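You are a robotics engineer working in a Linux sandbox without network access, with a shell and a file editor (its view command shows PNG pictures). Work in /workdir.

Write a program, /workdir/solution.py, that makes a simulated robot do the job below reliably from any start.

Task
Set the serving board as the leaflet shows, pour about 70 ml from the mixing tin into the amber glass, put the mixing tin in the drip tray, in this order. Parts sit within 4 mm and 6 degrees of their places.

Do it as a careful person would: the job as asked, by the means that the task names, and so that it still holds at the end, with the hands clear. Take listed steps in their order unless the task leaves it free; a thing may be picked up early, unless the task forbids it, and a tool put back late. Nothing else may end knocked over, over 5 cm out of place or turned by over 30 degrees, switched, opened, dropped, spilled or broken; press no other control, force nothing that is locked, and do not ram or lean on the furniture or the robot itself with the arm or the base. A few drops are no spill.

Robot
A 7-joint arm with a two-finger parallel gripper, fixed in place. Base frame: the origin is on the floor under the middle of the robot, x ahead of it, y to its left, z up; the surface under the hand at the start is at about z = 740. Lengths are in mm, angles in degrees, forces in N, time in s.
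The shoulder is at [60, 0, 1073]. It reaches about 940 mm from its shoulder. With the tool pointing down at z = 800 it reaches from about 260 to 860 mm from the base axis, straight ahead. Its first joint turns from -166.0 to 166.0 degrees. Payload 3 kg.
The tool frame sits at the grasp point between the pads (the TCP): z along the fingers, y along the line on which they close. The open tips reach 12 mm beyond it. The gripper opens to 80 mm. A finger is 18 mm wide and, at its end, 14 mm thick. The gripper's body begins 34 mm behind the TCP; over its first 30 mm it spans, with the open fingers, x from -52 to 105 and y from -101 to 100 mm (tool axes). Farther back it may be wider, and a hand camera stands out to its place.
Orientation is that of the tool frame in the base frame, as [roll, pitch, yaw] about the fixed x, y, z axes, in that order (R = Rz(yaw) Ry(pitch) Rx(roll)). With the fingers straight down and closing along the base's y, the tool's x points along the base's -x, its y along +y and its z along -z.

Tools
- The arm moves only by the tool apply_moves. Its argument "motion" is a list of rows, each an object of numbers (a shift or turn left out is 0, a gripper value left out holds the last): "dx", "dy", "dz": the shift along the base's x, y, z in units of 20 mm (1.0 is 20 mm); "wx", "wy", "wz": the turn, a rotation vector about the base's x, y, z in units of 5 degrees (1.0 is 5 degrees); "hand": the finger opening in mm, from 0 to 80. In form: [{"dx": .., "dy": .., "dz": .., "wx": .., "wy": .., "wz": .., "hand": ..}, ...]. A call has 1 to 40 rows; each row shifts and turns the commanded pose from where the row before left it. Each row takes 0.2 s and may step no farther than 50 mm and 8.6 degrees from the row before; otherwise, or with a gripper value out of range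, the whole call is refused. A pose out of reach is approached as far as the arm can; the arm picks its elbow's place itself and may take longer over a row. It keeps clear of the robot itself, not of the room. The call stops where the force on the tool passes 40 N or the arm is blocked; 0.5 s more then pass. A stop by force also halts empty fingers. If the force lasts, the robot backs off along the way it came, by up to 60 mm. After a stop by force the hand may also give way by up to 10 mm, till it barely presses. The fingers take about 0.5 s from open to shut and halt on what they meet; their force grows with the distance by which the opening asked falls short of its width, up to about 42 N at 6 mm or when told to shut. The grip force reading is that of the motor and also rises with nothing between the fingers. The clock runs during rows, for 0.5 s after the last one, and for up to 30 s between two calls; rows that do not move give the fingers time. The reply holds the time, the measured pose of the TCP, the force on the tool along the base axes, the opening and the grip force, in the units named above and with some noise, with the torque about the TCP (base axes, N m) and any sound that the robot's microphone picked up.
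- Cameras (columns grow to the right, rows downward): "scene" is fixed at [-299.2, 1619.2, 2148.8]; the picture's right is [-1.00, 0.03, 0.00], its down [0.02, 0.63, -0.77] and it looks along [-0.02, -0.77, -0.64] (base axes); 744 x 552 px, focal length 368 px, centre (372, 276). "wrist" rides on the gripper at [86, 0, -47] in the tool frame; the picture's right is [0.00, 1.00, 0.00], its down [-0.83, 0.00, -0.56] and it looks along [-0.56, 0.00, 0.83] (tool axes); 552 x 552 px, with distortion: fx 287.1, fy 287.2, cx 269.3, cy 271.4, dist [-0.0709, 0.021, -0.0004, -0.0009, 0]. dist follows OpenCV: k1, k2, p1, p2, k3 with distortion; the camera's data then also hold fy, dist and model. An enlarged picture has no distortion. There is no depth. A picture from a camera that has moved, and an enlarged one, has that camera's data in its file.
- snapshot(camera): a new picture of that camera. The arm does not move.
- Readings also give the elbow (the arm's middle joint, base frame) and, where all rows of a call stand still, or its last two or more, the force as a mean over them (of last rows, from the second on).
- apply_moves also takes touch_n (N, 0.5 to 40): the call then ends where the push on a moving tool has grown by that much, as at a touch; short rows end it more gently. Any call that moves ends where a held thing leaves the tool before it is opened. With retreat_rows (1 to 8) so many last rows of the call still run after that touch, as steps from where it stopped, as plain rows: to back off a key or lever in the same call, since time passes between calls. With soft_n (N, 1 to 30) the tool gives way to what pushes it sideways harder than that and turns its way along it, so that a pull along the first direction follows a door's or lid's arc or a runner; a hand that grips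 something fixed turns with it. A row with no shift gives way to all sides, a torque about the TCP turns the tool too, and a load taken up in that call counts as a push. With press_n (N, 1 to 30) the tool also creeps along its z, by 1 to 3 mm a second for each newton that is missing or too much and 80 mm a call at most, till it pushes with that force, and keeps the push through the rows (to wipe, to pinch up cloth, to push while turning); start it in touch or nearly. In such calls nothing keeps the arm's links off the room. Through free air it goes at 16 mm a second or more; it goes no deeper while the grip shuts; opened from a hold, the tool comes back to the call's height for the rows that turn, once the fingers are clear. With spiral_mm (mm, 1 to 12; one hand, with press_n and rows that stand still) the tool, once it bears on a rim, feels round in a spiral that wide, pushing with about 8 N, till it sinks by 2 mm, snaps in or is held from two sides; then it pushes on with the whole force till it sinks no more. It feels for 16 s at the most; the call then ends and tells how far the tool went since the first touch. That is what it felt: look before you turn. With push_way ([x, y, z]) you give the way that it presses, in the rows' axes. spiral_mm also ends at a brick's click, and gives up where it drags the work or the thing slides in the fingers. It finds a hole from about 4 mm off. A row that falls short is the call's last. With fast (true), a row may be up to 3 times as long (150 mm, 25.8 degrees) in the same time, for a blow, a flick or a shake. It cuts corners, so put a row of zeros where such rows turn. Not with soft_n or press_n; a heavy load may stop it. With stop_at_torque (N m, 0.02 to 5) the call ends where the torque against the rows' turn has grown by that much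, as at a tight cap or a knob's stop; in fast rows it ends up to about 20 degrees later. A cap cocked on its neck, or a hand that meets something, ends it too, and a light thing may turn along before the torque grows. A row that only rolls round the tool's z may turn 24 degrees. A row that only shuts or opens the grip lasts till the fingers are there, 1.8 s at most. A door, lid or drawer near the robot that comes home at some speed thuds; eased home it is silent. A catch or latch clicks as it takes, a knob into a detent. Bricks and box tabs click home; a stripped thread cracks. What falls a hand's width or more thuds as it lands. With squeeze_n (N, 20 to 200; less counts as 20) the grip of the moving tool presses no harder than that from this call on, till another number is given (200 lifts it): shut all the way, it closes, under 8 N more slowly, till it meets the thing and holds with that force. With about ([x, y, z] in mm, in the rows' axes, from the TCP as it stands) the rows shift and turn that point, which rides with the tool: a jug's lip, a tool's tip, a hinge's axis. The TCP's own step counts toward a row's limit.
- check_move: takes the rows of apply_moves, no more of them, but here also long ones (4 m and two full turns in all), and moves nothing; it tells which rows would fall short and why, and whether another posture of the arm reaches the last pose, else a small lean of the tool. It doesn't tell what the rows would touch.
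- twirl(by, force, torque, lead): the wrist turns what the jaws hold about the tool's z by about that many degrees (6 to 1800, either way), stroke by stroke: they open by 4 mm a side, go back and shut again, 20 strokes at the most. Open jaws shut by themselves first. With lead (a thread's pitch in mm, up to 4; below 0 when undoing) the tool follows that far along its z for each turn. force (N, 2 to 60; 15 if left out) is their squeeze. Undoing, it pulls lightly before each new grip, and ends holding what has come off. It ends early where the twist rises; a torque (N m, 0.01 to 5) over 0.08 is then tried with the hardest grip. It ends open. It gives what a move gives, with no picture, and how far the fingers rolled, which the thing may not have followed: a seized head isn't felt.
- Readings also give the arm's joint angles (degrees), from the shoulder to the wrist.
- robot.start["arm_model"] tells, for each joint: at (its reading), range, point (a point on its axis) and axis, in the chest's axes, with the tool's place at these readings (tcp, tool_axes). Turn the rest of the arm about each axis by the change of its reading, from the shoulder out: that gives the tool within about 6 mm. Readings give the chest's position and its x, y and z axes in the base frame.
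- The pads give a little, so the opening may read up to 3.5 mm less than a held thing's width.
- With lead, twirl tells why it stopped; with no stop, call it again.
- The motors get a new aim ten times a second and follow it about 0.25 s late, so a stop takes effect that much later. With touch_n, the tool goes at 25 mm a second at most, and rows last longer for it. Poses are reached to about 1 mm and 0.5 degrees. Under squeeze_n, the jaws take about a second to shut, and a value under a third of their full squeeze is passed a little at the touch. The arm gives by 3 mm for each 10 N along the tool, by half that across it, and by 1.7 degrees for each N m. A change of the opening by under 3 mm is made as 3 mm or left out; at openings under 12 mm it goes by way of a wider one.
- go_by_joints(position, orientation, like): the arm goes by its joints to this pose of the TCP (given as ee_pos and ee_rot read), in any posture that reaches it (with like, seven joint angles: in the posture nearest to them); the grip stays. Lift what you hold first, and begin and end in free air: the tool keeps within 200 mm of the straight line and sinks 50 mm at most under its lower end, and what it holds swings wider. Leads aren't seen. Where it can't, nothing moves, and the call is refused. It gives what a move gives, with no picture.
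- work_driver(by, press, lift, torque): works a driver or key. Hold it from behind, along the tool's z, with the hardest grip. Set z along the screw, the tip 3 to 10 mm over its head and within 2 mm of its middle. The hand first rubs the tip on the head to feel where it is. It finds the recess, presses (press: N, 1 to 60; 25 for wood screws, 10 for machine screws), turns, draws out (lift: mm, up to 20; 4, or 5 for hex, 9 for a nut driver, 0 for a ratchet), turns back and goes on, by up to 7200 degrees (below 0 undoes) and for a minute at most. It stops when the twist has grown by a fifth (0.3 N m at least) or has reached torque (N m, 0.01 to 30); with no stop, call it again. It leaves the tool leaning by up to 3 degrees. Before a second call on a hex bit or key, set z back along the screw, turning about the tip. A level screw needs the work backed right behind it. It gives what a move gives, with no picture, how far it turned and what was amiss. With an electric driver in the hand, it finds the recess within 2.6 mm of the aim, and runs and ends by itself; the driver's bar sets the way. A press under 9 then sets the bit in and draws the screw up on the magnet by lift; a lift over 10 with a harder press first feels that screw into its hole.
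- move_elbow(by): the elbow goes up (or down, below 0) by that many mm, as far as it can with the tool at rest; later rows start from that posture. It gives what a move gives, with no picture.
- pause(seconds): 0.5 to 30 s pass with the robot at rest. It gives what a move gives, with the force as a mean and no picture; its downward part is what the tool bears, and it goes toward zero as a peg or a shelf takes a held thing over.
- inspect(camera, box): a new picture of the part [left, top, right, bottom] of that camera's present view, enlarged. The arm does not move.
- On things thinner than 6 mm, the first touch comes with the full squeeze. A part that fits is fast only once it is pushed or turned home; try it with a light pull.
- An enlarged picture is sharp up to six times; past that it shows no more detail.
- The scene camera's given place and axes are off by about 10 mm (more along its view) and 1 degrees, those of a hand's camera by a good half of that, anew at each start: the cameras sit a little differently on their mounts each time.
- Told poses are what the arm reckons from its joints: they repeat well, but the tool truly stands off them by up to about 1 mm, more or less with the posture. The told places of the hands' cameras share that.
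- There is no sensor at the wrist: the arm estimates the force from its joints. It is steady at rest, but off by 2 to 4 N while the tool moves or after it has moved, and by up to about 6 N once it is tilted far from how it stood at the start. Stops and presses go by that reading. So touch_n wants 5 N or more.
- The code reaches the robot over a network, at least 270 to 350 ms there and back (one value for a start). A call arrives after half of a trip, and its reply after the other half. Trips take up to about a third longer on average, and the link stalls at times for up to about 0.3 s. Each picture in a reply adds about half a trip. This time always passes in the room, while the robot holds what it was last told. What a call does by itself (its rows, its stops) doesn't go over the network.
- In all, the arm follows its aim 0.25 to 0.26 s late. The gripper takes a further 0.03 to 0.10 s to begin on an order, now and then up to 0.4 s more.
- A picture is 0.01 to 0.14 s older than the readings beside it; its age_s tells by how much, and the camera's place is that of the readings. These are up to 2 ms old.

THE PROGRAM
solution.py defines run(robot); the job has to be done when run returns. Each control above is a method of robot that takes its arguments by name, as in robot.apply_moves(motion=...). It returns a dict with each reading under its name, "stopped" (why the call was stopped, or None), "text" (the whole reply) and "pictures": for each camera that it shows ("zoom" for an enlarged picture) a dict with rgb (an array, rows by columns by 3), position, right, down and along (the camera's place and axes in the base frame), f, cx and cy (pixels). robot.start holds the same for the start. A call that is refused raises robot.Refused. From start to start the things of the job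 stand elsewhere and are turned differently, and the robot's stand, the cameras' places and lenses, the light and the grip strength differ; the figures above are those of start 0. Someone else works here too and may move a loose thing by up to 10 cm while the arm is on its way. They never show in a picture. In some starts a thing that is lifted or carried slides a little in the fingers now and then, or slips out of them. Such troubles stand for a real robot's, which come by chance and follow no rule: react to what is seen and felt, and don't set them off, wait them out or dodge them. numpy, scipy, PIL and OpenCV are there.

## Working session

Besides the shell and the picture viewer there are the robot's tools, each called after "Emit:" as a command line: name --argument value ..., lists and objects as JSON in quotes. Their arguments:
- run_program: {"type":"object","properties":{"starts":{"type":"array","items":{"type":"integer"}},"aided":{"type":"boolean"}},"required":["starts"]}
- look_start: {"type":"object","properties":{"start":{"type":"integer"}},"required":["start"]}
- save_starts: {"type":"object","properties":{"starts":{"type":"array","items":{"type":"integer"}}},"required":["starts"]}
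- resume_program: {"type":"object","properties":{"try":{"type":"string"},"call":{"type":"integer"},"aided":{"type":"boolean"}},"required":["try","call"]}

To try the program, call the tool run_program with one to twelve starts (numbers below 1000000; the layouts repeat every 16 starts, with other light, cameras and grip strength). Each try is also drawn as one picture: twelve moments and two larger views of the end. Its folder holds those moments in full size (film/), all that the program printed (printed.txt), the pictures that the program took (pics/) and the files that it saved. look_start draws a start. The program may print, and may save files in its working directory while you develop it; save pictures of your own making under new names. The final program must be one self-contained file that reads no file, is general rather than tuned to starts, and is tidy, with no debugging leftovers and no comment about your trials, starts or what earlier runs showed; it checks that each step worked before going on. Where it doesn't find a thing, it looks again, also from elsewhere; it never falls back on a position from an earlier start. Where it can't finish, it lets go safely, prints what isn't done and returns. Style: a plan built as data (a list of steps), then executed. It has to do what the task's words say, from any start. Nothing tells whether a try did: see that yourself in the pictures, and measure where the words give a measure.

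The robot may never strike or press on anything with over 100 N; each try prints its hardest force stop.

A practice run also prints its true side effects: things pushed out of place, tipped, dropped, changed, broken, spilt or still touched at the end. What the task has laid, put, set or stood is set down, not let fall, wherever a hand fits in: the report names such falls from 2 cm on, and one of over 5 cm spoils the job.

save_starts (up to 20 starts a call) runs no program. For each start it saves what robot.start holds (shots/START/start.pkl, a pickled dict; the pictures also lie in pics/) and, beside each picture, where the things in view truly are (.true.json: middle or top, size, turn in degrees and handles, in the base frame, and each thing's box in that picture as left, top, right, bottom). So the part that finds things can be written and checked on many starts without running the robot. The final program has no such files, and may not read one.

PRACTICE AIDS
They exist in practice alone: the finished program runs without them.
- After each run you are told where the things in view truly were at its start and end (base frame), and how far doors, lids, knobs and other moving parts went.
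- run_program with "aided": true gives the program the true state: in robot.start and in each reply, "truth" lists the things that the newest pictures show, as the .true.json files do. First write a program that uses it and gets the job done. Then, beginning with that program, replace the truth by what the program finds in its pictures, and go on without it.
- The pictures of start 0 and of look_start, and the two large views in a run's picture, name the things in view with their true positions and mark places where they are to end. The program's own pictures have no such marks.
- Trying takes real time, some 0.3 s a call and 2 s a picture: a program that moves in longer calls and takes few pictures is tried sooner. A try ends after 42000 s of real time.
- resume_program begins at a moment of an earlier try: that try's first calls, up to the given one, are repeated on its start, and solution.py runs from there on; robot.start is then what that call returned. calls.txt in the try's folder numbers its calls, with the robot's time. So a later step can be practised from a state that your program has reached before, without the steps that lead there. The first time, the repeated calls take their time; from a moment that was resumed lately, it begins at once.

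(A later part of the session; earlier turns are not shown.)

Emit:
run_program --starts '[0,1,3,7,21,27]' --aided true

```text
start 0: the program ran to its end; ended at 826 s after 426 calls; force stops 0; side effects: none; picture: runs/017_start0/film.png
truly, at the start (base frame, mm): serving board middle [634.0, 179.0, 752.0], turned -86.0 degrees; amber glass middle [755.0, 392.0, 810.0], turned -177.0 degrees; soda glass middle [752.0, 201.0, 810.0], turned -73.0 degrees; ice block middle [478.0, 461.0, 758.0], turned -104.0 degrees; ice block middle [463.0, 403.0, 758.0], turned -104.0 degrees; ice block middle [536.0, 447.0, 758.0], turned -104.0 degrees; ice block middle [522.0, 389.0, 758.0], turned -104.0 degrees; ice block middle [594.0, 433.0, 758.0], turned -104.0 degrees; ice block middle [580.0, 374.0, 758.0], turned -104.0 degrees; cone strainer middle [482.0, -71.0, 758.0], turned 7.0 degrees; garnish lime middle [449.0, 139.0, 752.0], turned 168.0 degrees; mixing tin middle [564.0, -85.0, 803.0], turned 4.0 degrees; serve drips top [797.0, 37.0, 744.0], turned 173.0 degrees
truly, at the end (base frame, mm): serving board middle [634.0, 179.0, 752.0], turned -86.0 degrees; amber glass middle [645.0, 159.0, 822.0], turned -68.0 degrees; soda glass middle [639.0, 259.0, 822.0], turned -159.0 degrees; ice block middle [637.0, 262.0, 807.0], turned -88.0 degrees; ice block middle [637.0, 259.0, 836.0], turned -86.0 degrees; ice block middle [639.0, 260.0, 778.0], turned 3.0 degrees; cone strainer middle [646.0, 159.0, 884.0], turned 148.0 degrees; garnish lime middle [650.0, 87.0, 764.0], turned 82.0 degrees; mixing tin middle [799.0, 37.0, 807.0], turned 14.0 degrees; serve drips top [797.0, 37.0, 744.0], turned 173.0 degrees; strainer rest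 middle [472.0, -7.0, 760.0], turned -67.0 degrees; bitters box middle [595.0, -155.0, 756.0], turned -90.0 degrees; shipping label middle [728.0, -200.0, 815.0], turned -90.0 degrees; whiskey stones box middle [485.0, -155.0, 753.0], turned -90.0 degrees; drip tray middle [797.0, 37.0, 746.0], turned 173.0 degrees; dried rosemary box middle [595.0, -232.0, 753.0], turned -90.0 degrees
 865.    0.    0. ]  err [-0.6 -0.1 -0.5] yaw -34 tilt 0
   [672|360] confirm mixing tin 1.22 [519.4 205.1 865.    0.    0. ]  err [-0.6  0.1 -0.5] yaw -34 tilt 0
   [687|368] hold True [ 4.  0. 55.] 70.0 op 52.1 41.8 top [519.3 204.2 911. ]  err [-0.7  0.2  0.5] yaw 5 tilt 0
   [690|370] hold True [ 4.  0. 55.] 70.0 op 52.1 42.0 top [519.3 204.4 910.9]  err [-0.7  0.4  0.4] yaw 5 tilt 0
   [690|371] volume 104.7
   [690|371] tip turn -30 -1 68.0 82.6
   [701|373] joints [  38.   -3.  -21.  137. -122.   37.  -41.] [  20.   -3.   -3.  137. -122.   36.  -40.] [ 0.1  0.3 -0.1]
   [707|376] hold True [ 4.  0. 55.] 70.0 op 52.1 41.6 top [634.6 139.2 947. ]  err [0.3 0.9 0.7] yaw -23 tilt 62
   [721|380] hold True [ 4.  0. 55.] 70.0 op 51.9 41.5 top [ 627.2  127.1 1036.8]  err [0.2 0.1 1.3] yaw 5 tilt 0
   [721|381] volume 32.7
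Poured 72 ml.
Done: 70 ml in the amber glass.
   [738|384] stopped: in row 17: the force on the tool changed by as much  [-1.3, -0.7, 6.7] [517.1, 207.8, 811.2]
   [738|384] release [519.8 204.6 866.2]  err [-0.2 -0.4  0.7] yaw 5 tilt 1 j [30. 35. 14.]
   [743|386] take mixing tin [ 0.  0. 20.] lean 0 turn -180 lie (0.0, 0.0)
   [753|391] examine mixing tin 1.33 [518.4 204.3 865.    0.    0. ]  err [-0.6 -0.7 -0.5] yaw -34 tilt 0
   [757|395] confirm mixing tin 1.37 [518.  204.1 865.    0.    0. ]  err [-1.  -0.9 -0.5] yaw -34 tilt 0
   [768|402] hold True [ 0.  0. 20.] 0.0 op 53.9 42.1 top [518.3 204.3 909.4]  err [-0.7 -0.7 -0.1] yaw -10 tilt 0
   [778|406] hold True [ 0.  0. 20.] 0.0 op 53.8 41.7 top [ 797.9   36.5 1028.7]  err [-1.1 -0.5  0.2] yaw -10 tilt 0
   [778|407] confirm drip tray 1.32 [797.3  36.3 752.   83.3   0. ]  err [ 0.3 -0.7  0. ] yaw 0 tilt 0
   [786|409] stopped: in row 14: the force on the tool changed by as much  [0.1, -1.2, 1.6] [797.7, 36.3, 849.1]
   [786|409] release [797.8  36.3 869.1]  err [-1.2 -0.7 -0.4] yaw -10 tilt 0 j [ 3. 49. -0.]
   [797|413] confirm drip tray 1.31 [797.5  36.5 752.   83.1   0. ]  err [ 0.5 -0.5  0. ] yaw 0 tilt 0
   [797|414] confirm mixing tin 1.10 [ 798.5   36.3  874.  -176.5    0. ]  err [-0.5 -0.7  4.5] yaw -10 tilt 0
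   [797|414] confirm mixing tin 1.06 [ 798.6   36.6  869.  -176.5    0. ]  err [-0.4 -0.4 -0.5] yaw -10 tilt 0
Done: the mixing tin in the drip tray.
   [812|419] joints [  5.  -7.  27. 132. -20.  48.  80.] [ 32.  -6.   1. 132. -24.  49.  83.] [ 0.1 -0.2  0.2]
   [822|423] joints [ 48. -10. -49. 132.  15.  47. -76.] [ -0.  -6.  -2. 132.  25.  49. -83.] [0.  0.2 0.1]

start 1: the program ran to its end; ended at 781 s after 422 calls; force stops 0; side effects: none; picture: runs/017_start1/film.png
truly, at the start (base frame, mm): serving board middle [294.0, 494.0, 752.0], turned -44.0 degrees; amber glass middle [437.0, 513.0, 810.0], turned 166.0 degrees; soda glass middle [277.0, 720.0, 810.0], turned -124.0 degrees; ice block middle [21.0, 585.0, 758.0], turned -47.0 degrees; ice block middle [62.0, 541.0, 758.0], turned -47.0 degrees; ice block middle [65.0, 626.0, 758.0], turned -47.0 degrees; ice block middle [106.0, 582.0, 758.0], turned -47.0 degrees; ice block middle [109.0, 667.0, 758.0], turned -47.0 degrees; ice block middle [150.0, 623.0, 758.0], turned -47.0 degrees; cone strainer middle [409.0, 332.0, 762.0], turned 112.0 degrees; garnish lime middle [239.0, 346.0, 752.0], turned -57.0 degrees; mixing tin middle [161.0, 459.0, 803.0], turned -100.0 degrees; serve drips top [538.0, 378.0, 744.0], turned -46.0 degrees
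truly, at the end (base frame, mm): serving board middle [294.0, 494.0, 752.0], turned -44.0 degrees; amber glass middle [315.0, 487.0, 822.0], turned 76.0 degrees; soda glass middle [243.0, 557.0, 822.0], turned 87.0 degrees; ice block middle [241.0, 552.0, 807.0], turned -44.0 degrees; ice block middle [245.0, 556.0, 778.0], turned -43.0 degrees; ice block middle [247.0, 562.0, 836.0], turned -43.0 degrees; cone strainer middle [315.0, 487.0, 884.0], turned 68.0 degrees; garnish lime middle [368.0, 437.0, 764.0], turned -146.0 degrees; mixing tin middle [537.0, 377.0, 807.0], turned -126.0 degrees; serve drips top [538.0, 378.0, 744.0], turned -46.0 degrees; strainer rest middle [346.0, 276.0, 760.0], turned -45.0 degrees; bitters box middle [530.0, 240.0, 756.0], turned -45.0 degrees; drip tray middle [538.0, 378.0, 746.0], turned -46.0 degrees; whiskey stones box middle [453.0, 163.0, 753.0], turned -45.0 degrees; shipping label middle [656.0, 303.0, 815.0], turned -45.0 degrees; dried rosemary box middle [585.0, 186.0, 753.0], turned -45.0 degrees
ints [ 69.   5. -21. 130. -98.  50. -49.] [ 46.   4.   2. 130. -99.  52. -49.] [ 0.6 -0.3  0.4]
   [641|356] hold True [ 4.  0. 55.] 70.0 op 51.7 38.1 top [ 534.7  376.1 1028.5]  err [ 0.7  0.1 -1. ] yaw -14 tilt 1
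   [648|358] stopped: in row 14: the force on the tool changed by as much  [1.8, -2.3, 0.1] [531.3, 376.1, 813.8]
   [648|358] release [535.2 375.7 868.8]  err [ 0.2 -0.3 -0.7] yaw -14 tilt 1 j [47. 35.  3.]
   [655|362] confirm drip tray 1.17 [537.3 377.7 752.   44.    0. ]  err [-0.7 -0.3  0. ] yaw 0 tilt 0
   [655|363] confirm mixing tin 1.35 [532.9 375.9 872.2  -6.6   0. ]  err [-1.1 -0.1  2.8] yaw -14 tilt 0
   [655|363] confirm mixing tin 1.32 [532.8 376.  869.   -6.6   0. ]  err [-1.2  0.  -0.5] yaw -14 tilt 0
Trouble with the mixing tin in the drip tray: the mixing tin stands off its place.
   [690|379] survey mount [ 5.6 -2.1  7.5  0.2 -0.1  0.1] {'board': 0.72, 'driay': 0.92, 'iceay': 1.09, 'sodss': 0.0, 'ambss': 0.0, 'limme': 0.0, 'strer': 0.0, 'strst': 1.28, 'mixin': 1.21}
   [690|379] take mixing tin [ 0.   0.  18.6] lean 10 turn 127 lie (0.0, 0.0)
   [712|383] joints [ 56.  15. -22. 102.  14.  71.  44.] [ 35.  14.   1. 102.   8.  70.  48.] [ 0.2 -0.3 -0.5]
   [714|385] examine mixing tin 1.38 [532.5 376.4 869.    0.    0. ]  err [-1.5  0.4 -0.5] yaw -7 tilt 0
   [718|389] confirm mixing tin 1.38 [532.  376.4 869.    0.    0. ]  err [-2.   0.4 -0.5] yaw -7 tilt 0
   [728|396] hold True [ 0.   0.  18.6] 10.0 op 54.7 39.6 top [531.8 376.8 914.2]  err [-1.2  0.8 -0.3] yaw -22 tilt 0
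   [737|400] hold True [ 0.   0.  18.6] 10.0 op 54.7 39.9 top [ 535.   376.9 1028.9]  err [-1.   0.9 -0.6] yaw -22 tilt 0
   [737|401] confirm drip tray 1.24 [537.  378.7 752.   44.    0. ]  err [-1.   0.7  0. ] yaw 0 tilt 0
   [746|405] stopped: in row 14: the force on the tool changed by as much  [-1.0, -0.3, -0.4] [536.7, 378.4, 850.5]
   [746|405] release [536.8 378.4 869.1]  err [-1.2  1.4 -0.4] yaw -22 tilt 0 j [38. 28. -1.]
   [752|409] confirm drip tray 1.19 [537.5 377.9 752.   43.8   0. ] 
   [752|410] confirm mixing tin 1.35 [537.  377.1 872.4 121.5   0. ]  err [0.  0.1 2.9] yaw -22 tilt 0
   [752|410] confirm mixing tin 1.31 [536.9 377.2 869.  121.5   0. ]  err [-0.1  0.2 -0.5] yaw -22 tilt 0
Done: the mixing tin in the drip tray.
   [767|415] joints [ 40. -21.  40. 142.  -7.  46.  72.] [ 80. -16.   2. 141. -24.  50.  85.] [ 0.3 -0.   0.6]
   [778|419] joints [106. -33. -61. 142. -15.  47. -56.] [ 43. -15.  -1. 141.  24.  50. -85.] [0.1 0.5 0.4]

start 3: the program ran to its end; ended at 724 s after 389 calls; force stops 0; side effects: none; picture: runs/017_start3/film.png
truly, at the start (base frame, mm): serving board middle [349.0, 604.0, 752.0], turned -44.0 degrees; amber glass middle [336.0, 462.0, 810.0], turned -72.0 degrees; soda glass middle [301.0, 833.0, 810.0], turned -91.0 degrees; ice block middle [93.0, 694.0, 758.0], turned -39.0 degrees; ice block middle [140.0, 656.0, 758.0], turned -39.0 degrees; ice block middle [131.0, 741.0, 758.0], turned -39.0 degrees; ice block middle [178.0, 703.0, 758.0], turned -39.0 degrees; ice block middle [168.0, 787.0, 758.0], turned -39.0 degrees; ice block middle [215.0, 750.0, 758.0], turned -39.0 degrees; cone strainer middle [211.0, 588.0, 762.0], turned 72.0 degrees; garnish lime middle [542.0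, 471.0, 752.0], turned -154.0 degrees; mixing tin middle [461.0, 785.0, 803.0], turned -14.0 degrees; serve drips top [565.0, 628.0, 744.0], turned -66.0 degrees
truly, at the end (base frame, mm): serving board middle [349.0, 605.0, 752.0], turned -44.0 degrees; amber glass middle [371.0, 597.0, 822.0], turned -158.0 degrees; soda glass middle [300.0, 667.0, 822.0], turned -150.0 degrees; ice block middle [304.0, 670.0, 807.0], turned -117.0 degrees; ice block middle [301.0, 668.0, 778.0], turned -44.0 degrees; ice block middle [302.0, 665.0, 836.0], turned 136.0 degrees; cone strainer middle [372.0, 598.0, 884.0], turned 163.0 degrees; garnish lime middle [424.0, 547.0, 764.0], turned 42.0 degrees; mixing tin middle [566.0, 628.0, 807.0], turned -49.0 degrees; serve drips top [565.0, 628.0, 744.0], turned -66.0 degrees; strainer rest middle [417.0, 417.0, 760.0], turned -45.0 degrees; whiskey stones box middle [523.0, 304.0, 753.0], turned -45.0 degrees; bitters box middle [601.0, 382.0, 756.0], turned -45.0 degrees; drip tray middle [565.0, 628.0, 746.0], turned -66.0 degrees; shipping label middle [727.0, 444.0, 815.0], turned -45.0 degrees; cane sugar box middle [582.0, 245.0, 755.0], turned -45.0 degrees
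32 tilt 0
   [573|317] stopped: in row 17: the force on the tool changed by as much  [0.7, 0.4, -1.7] [257.9, 536.2, 847.9]
   [573|317] release [258.  536.2 864.1]  err [-1.   1.2 -1.4] yaw -32 tilt 0 j [68. 23.  4.]
   [577|319] take mixing tin [ 4.  0. 55.] lean 70 turn -75 lie (0.0, 0.0)
   [584|324] examine mixing tin 1.14 [257.6 536.8 865.    0.    0. ]  err [-1.4  1.8 -0.5] yaw 43 tilt 0
   [588|328] confirm mixing tin 1.17 [257.6 536.5 865.    0.    0. ]  err [-1.4  1.5 -0.5] yaw 43 tilt 0
   [603|336] hold True [ 4.  0. 55.] 70.0 op 51.8 37.0 top [258.  536.6 909.1]  err [-2.   0.6 -0.4] yaw 38 tilt 0
   [605|338] hold True [ 4.  0. 55.] 70.0 op 51.8 37.2 top [258.  536.8 909.2]  err [-2.   0.8 -0.3] yaw 38 tilt 0
   [605|339] volume 104.7
   [605|339] tip turn -30 -1 68.0 82.6
   [620|343] hold True [ 4.  0. 55.] 70.0 op 51.8 37.4 top [378.3 577.5 946.5]  err [-1.7 -0.2  0.9] yaw 11 tilt 62
   [634|347] hold True [ 5.2  0.  58.8] 65.8 op 51.1 35.1 top [ 380.   561.1 1040.3]  err [-0.9  0.9 -0. ] yaw 36 tilt 2
   [634|348] volume 33.6
Poured 71 ml.
Done: 70 ml in the amber glass.
   [652|351] stopped: in row 16: the force on the tool changed by as much  [1.6, 1.5, 0.7] [253.3, 537.6, 807.4]
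   [652|351] release [258.3 537.2 866.2]  err [-0.7  1.2  0.7] yaw 35 tilt 2 j [76. 40. 12.]
   [656|353] take mixing tin [ 0.   0.  13.1] lean 40 turn -60 lie (0.0, 0.0)
   [662|358] examine mixing tin 1.13 [255.3 537.5 865.    0.    0. ]  err [-1.7  0.5 -0.5] yaw 40 tilt 0
   [664|360] confirm mixing tin 1.09 [255.6 537.3 865.    0.    0. ]  err [-1.4  0.3 -0.5] yaw 40 tilt 0
   [673|366] hold True [ 0.   0.  13.1] 40.0 op 54.9 36.5 top [255.3 536.9 909.3]  err [-2.7  0.9 -0.2] yaw -40 tilt 1
   [684|370] hold True [ 0.   0.  13.1] 40.0 op 54.9 37.1 top [ 563.4  628.6 1028.9]  err [-1.6  1.6  0.4] yaw -40 tilt 0
   [684|371] confirm drip tray 1.17 [564.6 629.3 752.   24.3   0. ]  err [-0.4  1.3  0. ] yaw 0 tilt 0
   [691|373] release [564.4 629.5 869.1]  err [-1.6  1.5 -0.4] yaw -40 tilt 0 j [55. 54. -0.]
   [697|377] confirm drip tray 1.33 [565.4 629.5 752.   24.    0. ]  err [0.4 1.5 0. ] yaw 0 tilt 0
   [697|378] confirm mixing tin 1.12 [565.9 630.2 872.8   1.    0. ]  err [-0.1  2.2  3.2] yaw -40 tilt 0
   [697|378] confirm mixing tin 1.13 [565.9 629.9 869.    1.    0. ]  err [-0.1  1.9 -0.5] yaw -40 tilt 0
Done: the mixing tin in the drip tray.
   [712|383] joints [ 40.   6.  39. 119. -28.  52.  83.] [ 78.   4.   0. 119. -24.  51.  80.] [-0.1  0.3 -0.2]

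start 7: the program ran to its end; ended at 672 s after 381 calls; force stops 0; side effects: none; picture: runs/017_start7/film.png
truly, at the start (base frame, mm): serving board middle [307.0, 477.0, 752.0], turned -45.0 degrees; amber glass middle [358.0, 640.0, 810.0], turned 65.0 degrees; soda glass middle [209.0, 409.0, 810.0], turned -72.0 degrees; ice block middle [71.0, 580.0, 758.0], turned -45.0 degrees; ice block middle [113.0, 537.0, 758.0], turned -45.0 degrees; ice block middle [113.0, 622.0, 758.0], turned -45.0 degrees; ice block middle [156.0, 580.0, 758.0], turned -45.0 degrees; ice block middle [156.0, 665.0, 758.0], turned -45.0 degrees; ice block middle [198.0, 622.0, 758.0], turned -45.0 degrees; cone strainer middle [604.0, 387.0, 762.0], turned -120.0 degrees; garnish lime middle [402.0, 527.0, 752.0], turned -49.0 degrees; mixing tin middle [495.0, 304.0, 803.0], turned -42.0 degrees; serve drips top [595.0, 419.0, 744.0], turned 140.0 degrees
truly, at the end (base frame, mm): serving board middle [307.0, 477.0, 752.0], turned -45.0 degrees; amber glass middle [329.0, 470.0, 822.0], turned 36.0 degrees; soda glass middle [257.0, 542.0, 822.0], turned -72.0 degrees; ice block middle [254.0, 544.0, 778.0], turned 55.0 degrees; ice block middle [260.0, 541.0, 807.0], turned -137.0 degrees; ice block middle [260.0, 541.0, 836.0], turned -46.0 degrees; cone strainer middle [329.0, 470.0, 884.0], turned -49.0 degrees; garnish lime middle [381.0, 418.0, 764.0], turned -124.0 degrees; mixing tin middle [595.0, 419.0, 807.0], turned -47.0 degrees; serve drips top [595.0, 419.0, 744.0], turned 140.0 degrees; strainer rest middle [382.0, 240.0, 760.0], turned -45.0 degrees; bitters box middle [566.0, 205.0, 756.0], turned -45.0 degrees; whiskey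 stones box middle [488.0, 127.0, 753.0], turned -45.0 degrees; drip tray middle [595.0, 419.0, 746.0], turned 140.0 degrees; shipping label middle [692.0, 267.0, 815.0], turned -45.0 degrees; dried rosemary box middle [620.0, 151.0, 753.0], turned -45.0 degrees
ld True [ 4.  0. 55.] 70.0 op 51.8 21.9 top [494.6 305.  908.6]  err [ 0.6  1.  -0.9] yaw 32 tilt 0
   [536|323] hold True [ 4.  0. 55.] 70.0 op 51.8 22.0 top [494.5 304.8 909.1]  err [0.5 0.8 0.6] yaw 32 tilt 0
   [536|324] volume 103.7
   [536|324] tip turn -30 -1 68.2 82.8
   [551|328] hold True [ 4.  0. 55.] 70.0 op 51.8 22.0 top [335.9 448.7 945.1]  err [-0.7  2.   0.1] yaw 7 tilt 63
   [565|332] hold True [ 4.  0. 55.] 70.0 op 51.8 21.8 top [ 339.9  434.5 1035.9]  err [-0.1  1.5  0.4] yaw 32 tilt 0
   [565|333] volume 31.9
Poured 72 ml.
Done: 70 ml in the amber glass.
   [583|336] stopped: in row 14: the arm was blocked (forearm on something [2.1, -2.6, -2.3] [504.5, 293.3, 850.5]
Trouble with the mixing tin in the drip tray: a move ended early (stopped in row 14: the arm was blocked (forearm on something outside); the commanded pose is now the measured one).
   [599|341] stopped: in row 16: the force on the tool changed by as much  [1.9, -3.6, -1.8] [503.1, 293.4, 810.2]
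   [599|341] release [503.3 289.4 865.2]  err [ 0.3  0.4 -0.3] yaw 32 tilt 0 j [56. 52. -9.]
   [604|343] take mixing tin [ 0.   0.  18.6] lean 10 turn 180 lie (0.0, 0.0)
   [612|348] examine mixing tin 1.41 [502.7 289.  865.    0.    0. ]  err [ 0.7  0.  -0.5] yaw 29 tilt 0
   [614|351] confirm mixing tin 1.37 [502.6 288.8 865.    0.    0. ]  err [ 0.6 -0.2 -0.5] yaw 29 tilt 0
   [622|356] hold True [ 0.   0.  18.6] 10.0 op 54.8 21.6 top [503.2 288.5 910. ]  err [ 0.2 -0.5  0.5] yaw -28 tilt 0
   [632|360] hold True [ 0.   0.  18.6] 10.0 op 54.8 22.2 top [ 596.3  419.1 1028.4]  err [ 1.3  0.1 -0.1] yaw -29 tilt 0
   [632|361] confirm drip tray 1.27 [596.1 418.7 752.   50.2   0. ]  err [ 1.1 -0.3  0. ] yaw 0 tilt 0
   [640|364] stopped: in row 14: the force on the tool changed by as much  [-0.6, -2.6, 1.4] [596.3, 419.3, 849.6]
   [640|364] release [596.4 419.3 868.2]  err [ 0.4  0.3 -1.3] yaw -29 tilt 0 j [45. 41. -7.]
   [646|368] confirm drip tray 1.34 [596.1 418.9 752.   50.1   0. ]  err [ 1.1 -0.1  0. ] yaw 0 tilt 0
   [646|369] confirm mixing tin 1.28 [596.6 420.  870.8 -75.5   0. ]  err [1.6 1.  1.2] yaw -29 tilt 0
   [646|369] confirm mixing tin 1.28 [596.6 419.9 869.  -75.5   0. ]  err [ 1.6  0.9 -0.5] yaw -29 tilt 0
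Done: the mixing tin in the drip tray.
   [658|374] joints [ 34. -24.  45. 143.  -2.  47.  69.] [ 78. -17.   2. 143. -24.  50.  85.] [-0.  -0.  -0.1]
   [668|378] joints [103. -35. -61. 143. -16.  48. -55.] [ 40. -17.  -0. 142.  24.  50. -86.] [ 0.1 -0.3  0.3]

start 21: the program ran to its end; ended at 845 s after 428 calls; force stops 0; side effects: none; picture: runs/017_start21/film.png
truly, at the start (base frame, mm): serving board middle [263.0, 641.0, 752.0], turned -42.0 degrees; amber glass middle [361.0, 737.0, 810.0], turned 19.0 degrees; soda glass middle [181.0, 568.0, 810.0], turned 33.0 degrees; ice block middle [21.0, 766.0, 758.0], turned -51.0 degrees; ice block middle [59.0, 719.0, 758.0], turned -51.0 degrees; ice block middle [68.0, 803.0, 758.0], turned -51.0 degrees; ice block middle [106.0, 757.0, 758.0], turned -51.0 degrees; ice block middle [115.0, 841.0, 758.0], turned -51.0 degrees; ice block middle [152.0, 794.0, 758.0], turned -51.0 degrees; cone strainer middle [449.0, 425.0, 762.0], turned -78.0 degrees; garnish lime middle [257.0, 479.0, 752.0], turned -52.0 degrees; mixing tin middle [440.0, 550.0, 803.0], turned 73.0 degrees; serve drips top [519.0, 648.0, 744.0], turned -45.0 degrees
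truly, at the end (base frame, mm): serving board middle [263.0, 641.0, 752.0], turned -42.0 degrees; amber glass middle [285.0, 634.0, 822.0], turned 127.0 degrees; soda glass middle [210.0, 703.0, 822.0], turned 126.0 degrees; ice block middle [212.0, 701.0, 778.0], turned 58.0 degrees; ice block middle [214.0, 700.0, 807.0], turned 48.0 degrees; ice block middle [205.0, 706.0, 836.0], turned 47.0 degrees; cone strainer middle [285.0, 634.0, 884.0], turned -76.0 degrees; garnish lime middle [339.0, 586.0, 764.0], turned -140.0 degrees; mixing tin middle [521.0, 648.0, 807.0], turned 32.0 degrees; serve drips top [519.0, 648.0, 744.0], turned -45.0 degrees; strainer rest middle [346.0, 417.0, 760.0], turned -45.0 degrees; bitters box middle [530.0, 382.0, 756.0], turned -45.0 degrees; whiskey stones box middle [452.0, 304.0, 753.0], turned -45.0 degrees; drip tray middle [519.0, 648.0, 746.0], turned -45.0 degrees; shipping label middle [656.0, 444.0, 815.0], turned -45.0 degrees; dried rosemary box middle [585.0, 328.0, 753.0], turned -45.0 degrees
243.8, 500.8, 846.5]
   [665|348] release [243.8 500.8 865.1]  err [-0.2 -0.2 -0.4] yaw -43 tilt 0 j [59. 22. 12.]
   [668|350] take mixing tin [ 4.  0. 55.] lean 70 turn -75 lie (0.0, 0.0)
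   [676|353] joints [ 70.   7.  25. 126. -71.  85. -46.] [ 86.   7.   8. 126. -70.  84. -47.] [ 0.1 -0.1 -0.3]
   [679|356] examine mixing tin 1.08 [243.4 501.3 865.    0.    0. ]  err [-0.6  0.3 -0.5] yaw 32 tilt 0
   [683|360] confirm mixing tin 1.18 [243.4 501.4 865.    0.    0. ]  err [-0.6  0.4 -0.5] yaw 32 tilt 0
   [697|368] hold True [ 4.  0. 55.] 70.0 op 52.1 40.4 top [243.4 501.8 909. ]  err [-0.6  0.8  0.5] yaw 27 tilt 0
   [699|370] hold True [ 4.  0. 55.] 70.0 op 52.1 41.3 top [243.4 501.7 908.9]  err [-0.6  0.7  0.4] yaw 27 tilt 0
   [699|371] volume 105.7
   [699|371] tip turn -30 -1 67.9 82.4
   [715|375] hold True [ 4.  0. 55.] 70.0 op 52.1 40.9 top [293.9 614.2 945.9]  err [-0.4 -0.1  0.5] yaw 5 tilt 62
   [728|379] hold True [ 4.  0. 55.] 70.0 op 51.8 38.9 top [ 300.4  600.3 1035.9]  err [ 0.4  0.3 -0.6] yaw 30 tilt 1
   [728|380] volume 32.7
Poured 73 ml.
Done: 70 ml in the amber glass.
   [746|383] stopped: in row 16: the force on the tool changed by as much  [-1.2, 2.0, 0.0] [239.6, 501.5, 810.0]
   [746|383] release [243.5 501.1 865. ]  err [ 0.5  0.1 -0.5] yaw 31 tilt 1 j [89. 37.  0.]
   [750|385] take mixing tin [ 0.   0.  16.2] lean 30 turn 60 lie (0.0, 0.0)
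   [765|391] examine mixing tin 1.19 [242.5 500.4 865.    0.    0. ]  err [ 0.5  0.4 -0.5] yaw 36 tilt 0
   [769|395] confirm mixing tin 1.22 [242.4 500.6 865.    0.    0. ]  err [ 0.4  0.6 -0.5] yaw 36 tilt 0
   [779|402] hold True [ 0.   0.  16.2] 30.0 op 54.5 41.5 top [241.7 499.9 909.2]  err [-0.3 -0.1  0.7] yaw -14 tilt 0
   [806|408] hold True [ 0.   0.  16.2] 30.0 op 54.5 41.3 top [ 519.5  648.4 1027.9]  err [0.5 0.4 0.4] yaw -14 tilt 0
   [806|409] confirm drip tray 1.24 [519.9 648.3 752.   44.4   0. ]  err [0.9 0.3 0. ] yaw -1 tilt 0
   [814|412] release [520.5 647.9 869.5]  err [ 0.5 -0.1  0. ] yaw -14 tilt 0 j [62. 51. -8.]
   [819|416] confirm drip tray 1.25 [520.  648.3 752.   44.6   0. ]  err [1.  0.3 0. ] yaw -0 tilt 0
   [819|417] confirm mixing tin 1.20 [520.7 648.  873.4  18.2   0. ]  err [-0.3 -0.   3.9] yaw -14 tilt 0
   [819|417] confirm mixing tin 1.19 [520.8 648.2 869.   18.2   0. ]  err [-0.2  0.2 -0.5] yaw -14 tilt 0
Done: the mixing tin in the drip tray.
   [834|422] joints [ 66.   4.  21. 119. -26.  51.  81.] [ 77.   4.   9. 119. -25.  51.  80.] [ 0.3  0.3 -0.4]

start 27: the program ran to its end; ended at 705 s after 384 calls; force stops 0; side effects: none; picture: runs/017_start27/film.png
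truly, at the start (base frame, mm): serving board middle [286.0, 408.0, 752.0], turned -41.0 degrees; amber glass middle [394.0, 525.0, 810.0], turned 160.0 degrees; soda glass middle [294.0, 565.0, 810.0], turned 120.0 degrees; ice block middle [50.0, 560.0, 758.0], turned -40.0 degrees; ice block middle [96.0, 521.0, 758.0], turned -40.0 degrees; ice block middle [89.0, 606.0, 758.0], turned -40.0 degrees; ice block middle [134.0, 567.0, 758.0], turned -40.0 degrees; ice block middle [128.0, 651.0, 758.0], turned -40.0 degrees; ice block middle [173.0, 612.0, 758.0], turned -40.0 degrees; cone strainer middle [231.0, 276.0, 762.0], turned -9.0 degrees; garnish lime middle [127.0, 386.0, 752.0], turned -90.0 degrees; mixing tin middle [432.0, 273.0, 803.0], turned -82.0 degrees; serve drips top [551.0, 325.0, 744.0], turned -42.0 degrees; ice tray middle [112.0, 586.0, 744.0], turned -40.0 degrees
truly, at the end (base frame, mm): serving board middle [286.0, 408.0, 752.0], turned -41.0 degrees; amber glass middle [307.0, 401.0, 822.0], turned 74.0 degrees; soda glass middle [233.0, 468.0, 822.0], turned 49.0 degrees; cone strainer middle [308.0, 401.0, 884.0], turned -65.0 degrees; garnish lime middle [363.0, 354.0, 764.0], turned -143.0 degrees; mixing tin middle [552.0, 325.0, 807.0], turned -104.0 degrees; serve drips top [551.0, 325.0, 744.0], turned -42.0 degrees; drip tray middle [551.0, 325.0, 746.0], turned -42.0 degrees; strainer rest middle [346.0, 205.0, 760.0], turned -45.0 degrees; shipping label middle [656.0, 232.0, 815.0], turned -45.0 degrees; bitters box middle [530.0, 170.0, 756.0], turned -45.0 degrees; label feeder middle [680.0, 255.0, 777.0], turned -45.0 degrees; whiskey stones box middle [453.0, 92.0, 753.0], turned -45.0 degrees; dried rosemary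 box middle [585.0, 115.0, 753.0], turned -45.0 degrees; leaflet middle [537.0, 663.0, 873.0], turned -48.0 degrees; cane sugar box middle [511.0, 33.0, 755.0], turned -45.0 degrees
07.9 400.8 906.5 153.9   0. ]  err [-0.1 -0.2  0. ] yaw 39 tilt 0
Done: the strainer on the amber glass.
   [541|313] take mixing tin [ 4.  0. 55.] lean 70 turn -90 lie (0.0, 0.0)
   [554|318] examine mixing tin 1.33 [289.7 627.2 865.    0.    0. ]  err [-0.3  0.2 -0.5] yaw -38 tilt 0
   [558|321] confirm mixing tin 1.32 [289.6 627.2 865.    0.    0. ]  err [-0.4  0.2 -0.5] yaw -38 tilt 0
   [571|328] hold True [ 4.  0. 55.] 70.0 op 51.7 30.0 top [290.2 626.7 909.1]  err [ 0.2 -0.3 -0.4] yaw 33 tilt 0
   [574|330] hold True [ 4.  0. 55.] 70.0 op 51.7 29.5 top [290.2 626.8 909.1]  err [ 0.2 -0.2 -0.4] yaw 33 tilt 0
   [574|331] volume 105.7
   [574|331] tip turn -20 -1 67.9 82.4
   [590|335] hold True [ 4.  0. 55.] 70.0 op 51.7 29.6 top [317.2 379.7 945.8]  err [-0.2  0.6  0.3] yaw 8 tilt 62
   [604|339] hold True [ 4.  0. 55.] 70.0 op 51.6 30.3 top [ 322.5  366.6 1035.8]  err [-0.5  0.6  0.3] yaw 33 tilt 0
   [604|340] volume 32.7
Poured 73 ml.
Done: 70 ml in the amber glass.
   [616|342] joints [ 68.  27.  22. 100. -80.  86. -54.] [ 84.  26.   2. 100. -74.  80. -56.] [-0.3 -0.3 -0.2]
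   [624|344] stopped: in row 17: the force on the tool changed by as much  [-1.2, 1.5, 2.1] [285.7, 627.9, 810.1]
   [624|344] release [289.7 627.4 865.1]  err [-0.3  0.4 -0.4] yaw 33 tilt 0 j [84. 51.  2.]
   [628|346] take mixing tin [ 0.   0.  18.6] lean 10 turn 150 lie (0.0, 0.0)
   [641|351] examine mixing tin 1.35 [289.9 627.7 865.    0.    0. ]  err [-0.1  0.7 -0.5] yaw 38 tilt 0
   [643|353] confirm mixing tin 1.32 [289.8 627.7 865.    0.    0. ]  err [-0.2  0.7 -0.5] yaw 38 tilt 0
   [653|360] hold True [ 0.   0.  18.6] 10.0 op 53.9 30.0 top [290.4 627.1 910. ]  err [0.4 0.1 0.5] yaw -12 tilt 0
   [664|364] hold True [ 0.   0.  18.6] 10.0 op 53.9 30.4 top [ 551.8  323.5 1028.6]  err [-0.2 -0.5  0.1] yaw -12 tilt 0
   [664|365] confirm drip tray 1.29 [550.8 325.1 752.   48.1   0. ]  err [-0.2  0.1  0. ] yaw 0 tilt 0
   [674|369] stopped: in row 14: the force on the tool changed by as much  [0.7, 0.7, 3.7] [551.8, 325.1, 851.2]
   [674|369] release [551.8 325.  869.8]  err [-0.2  0.   0.3] yaw -12 tilt 0 j [ 48.  29. -17.]
   [679|373] confirm drip tray 1.31 [551.6 324.8 752.   47.8   0. ]  err [ 0.6 -0.2  0. ] yaw -0 tilt 0
   [679|374] confirm mixing tin 1.02 [552.1 325.3 871.  154.    0. ]  err [0.1 0.3 1.5] yaw -12 tilt 0
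   [679|374] confirm mixing tin 1.03 [552.  325.3 869.  154.    0. ]  err [ 0.   0.3 -0.5] yaw -12 tilt 0
Done: the mixing tin in the drip tray.
```

```bash
cd /workdir; wc -l src/*.py; ls runs | tail -20
```

```text
   93 src/10_base.py
  248 src/20_arm.py
   94 src/30_room.py
  160 src/40_view.py
  225 src/50_find.py
   47 src/55_liquid.py
  264 src/60_scene.py
  476 src/70_skills.py
   80 src/80_plan.py
 1687 total
013_start1
013_start3
013_start7
014_start0
014_start2
014_start3
014_start5
015_start0
015_start2
015_start3
015_start5
016_start0
016_start3
016_start5
017_start0
017_start1
017_start21
017_start27
017_start3
017_start7
```

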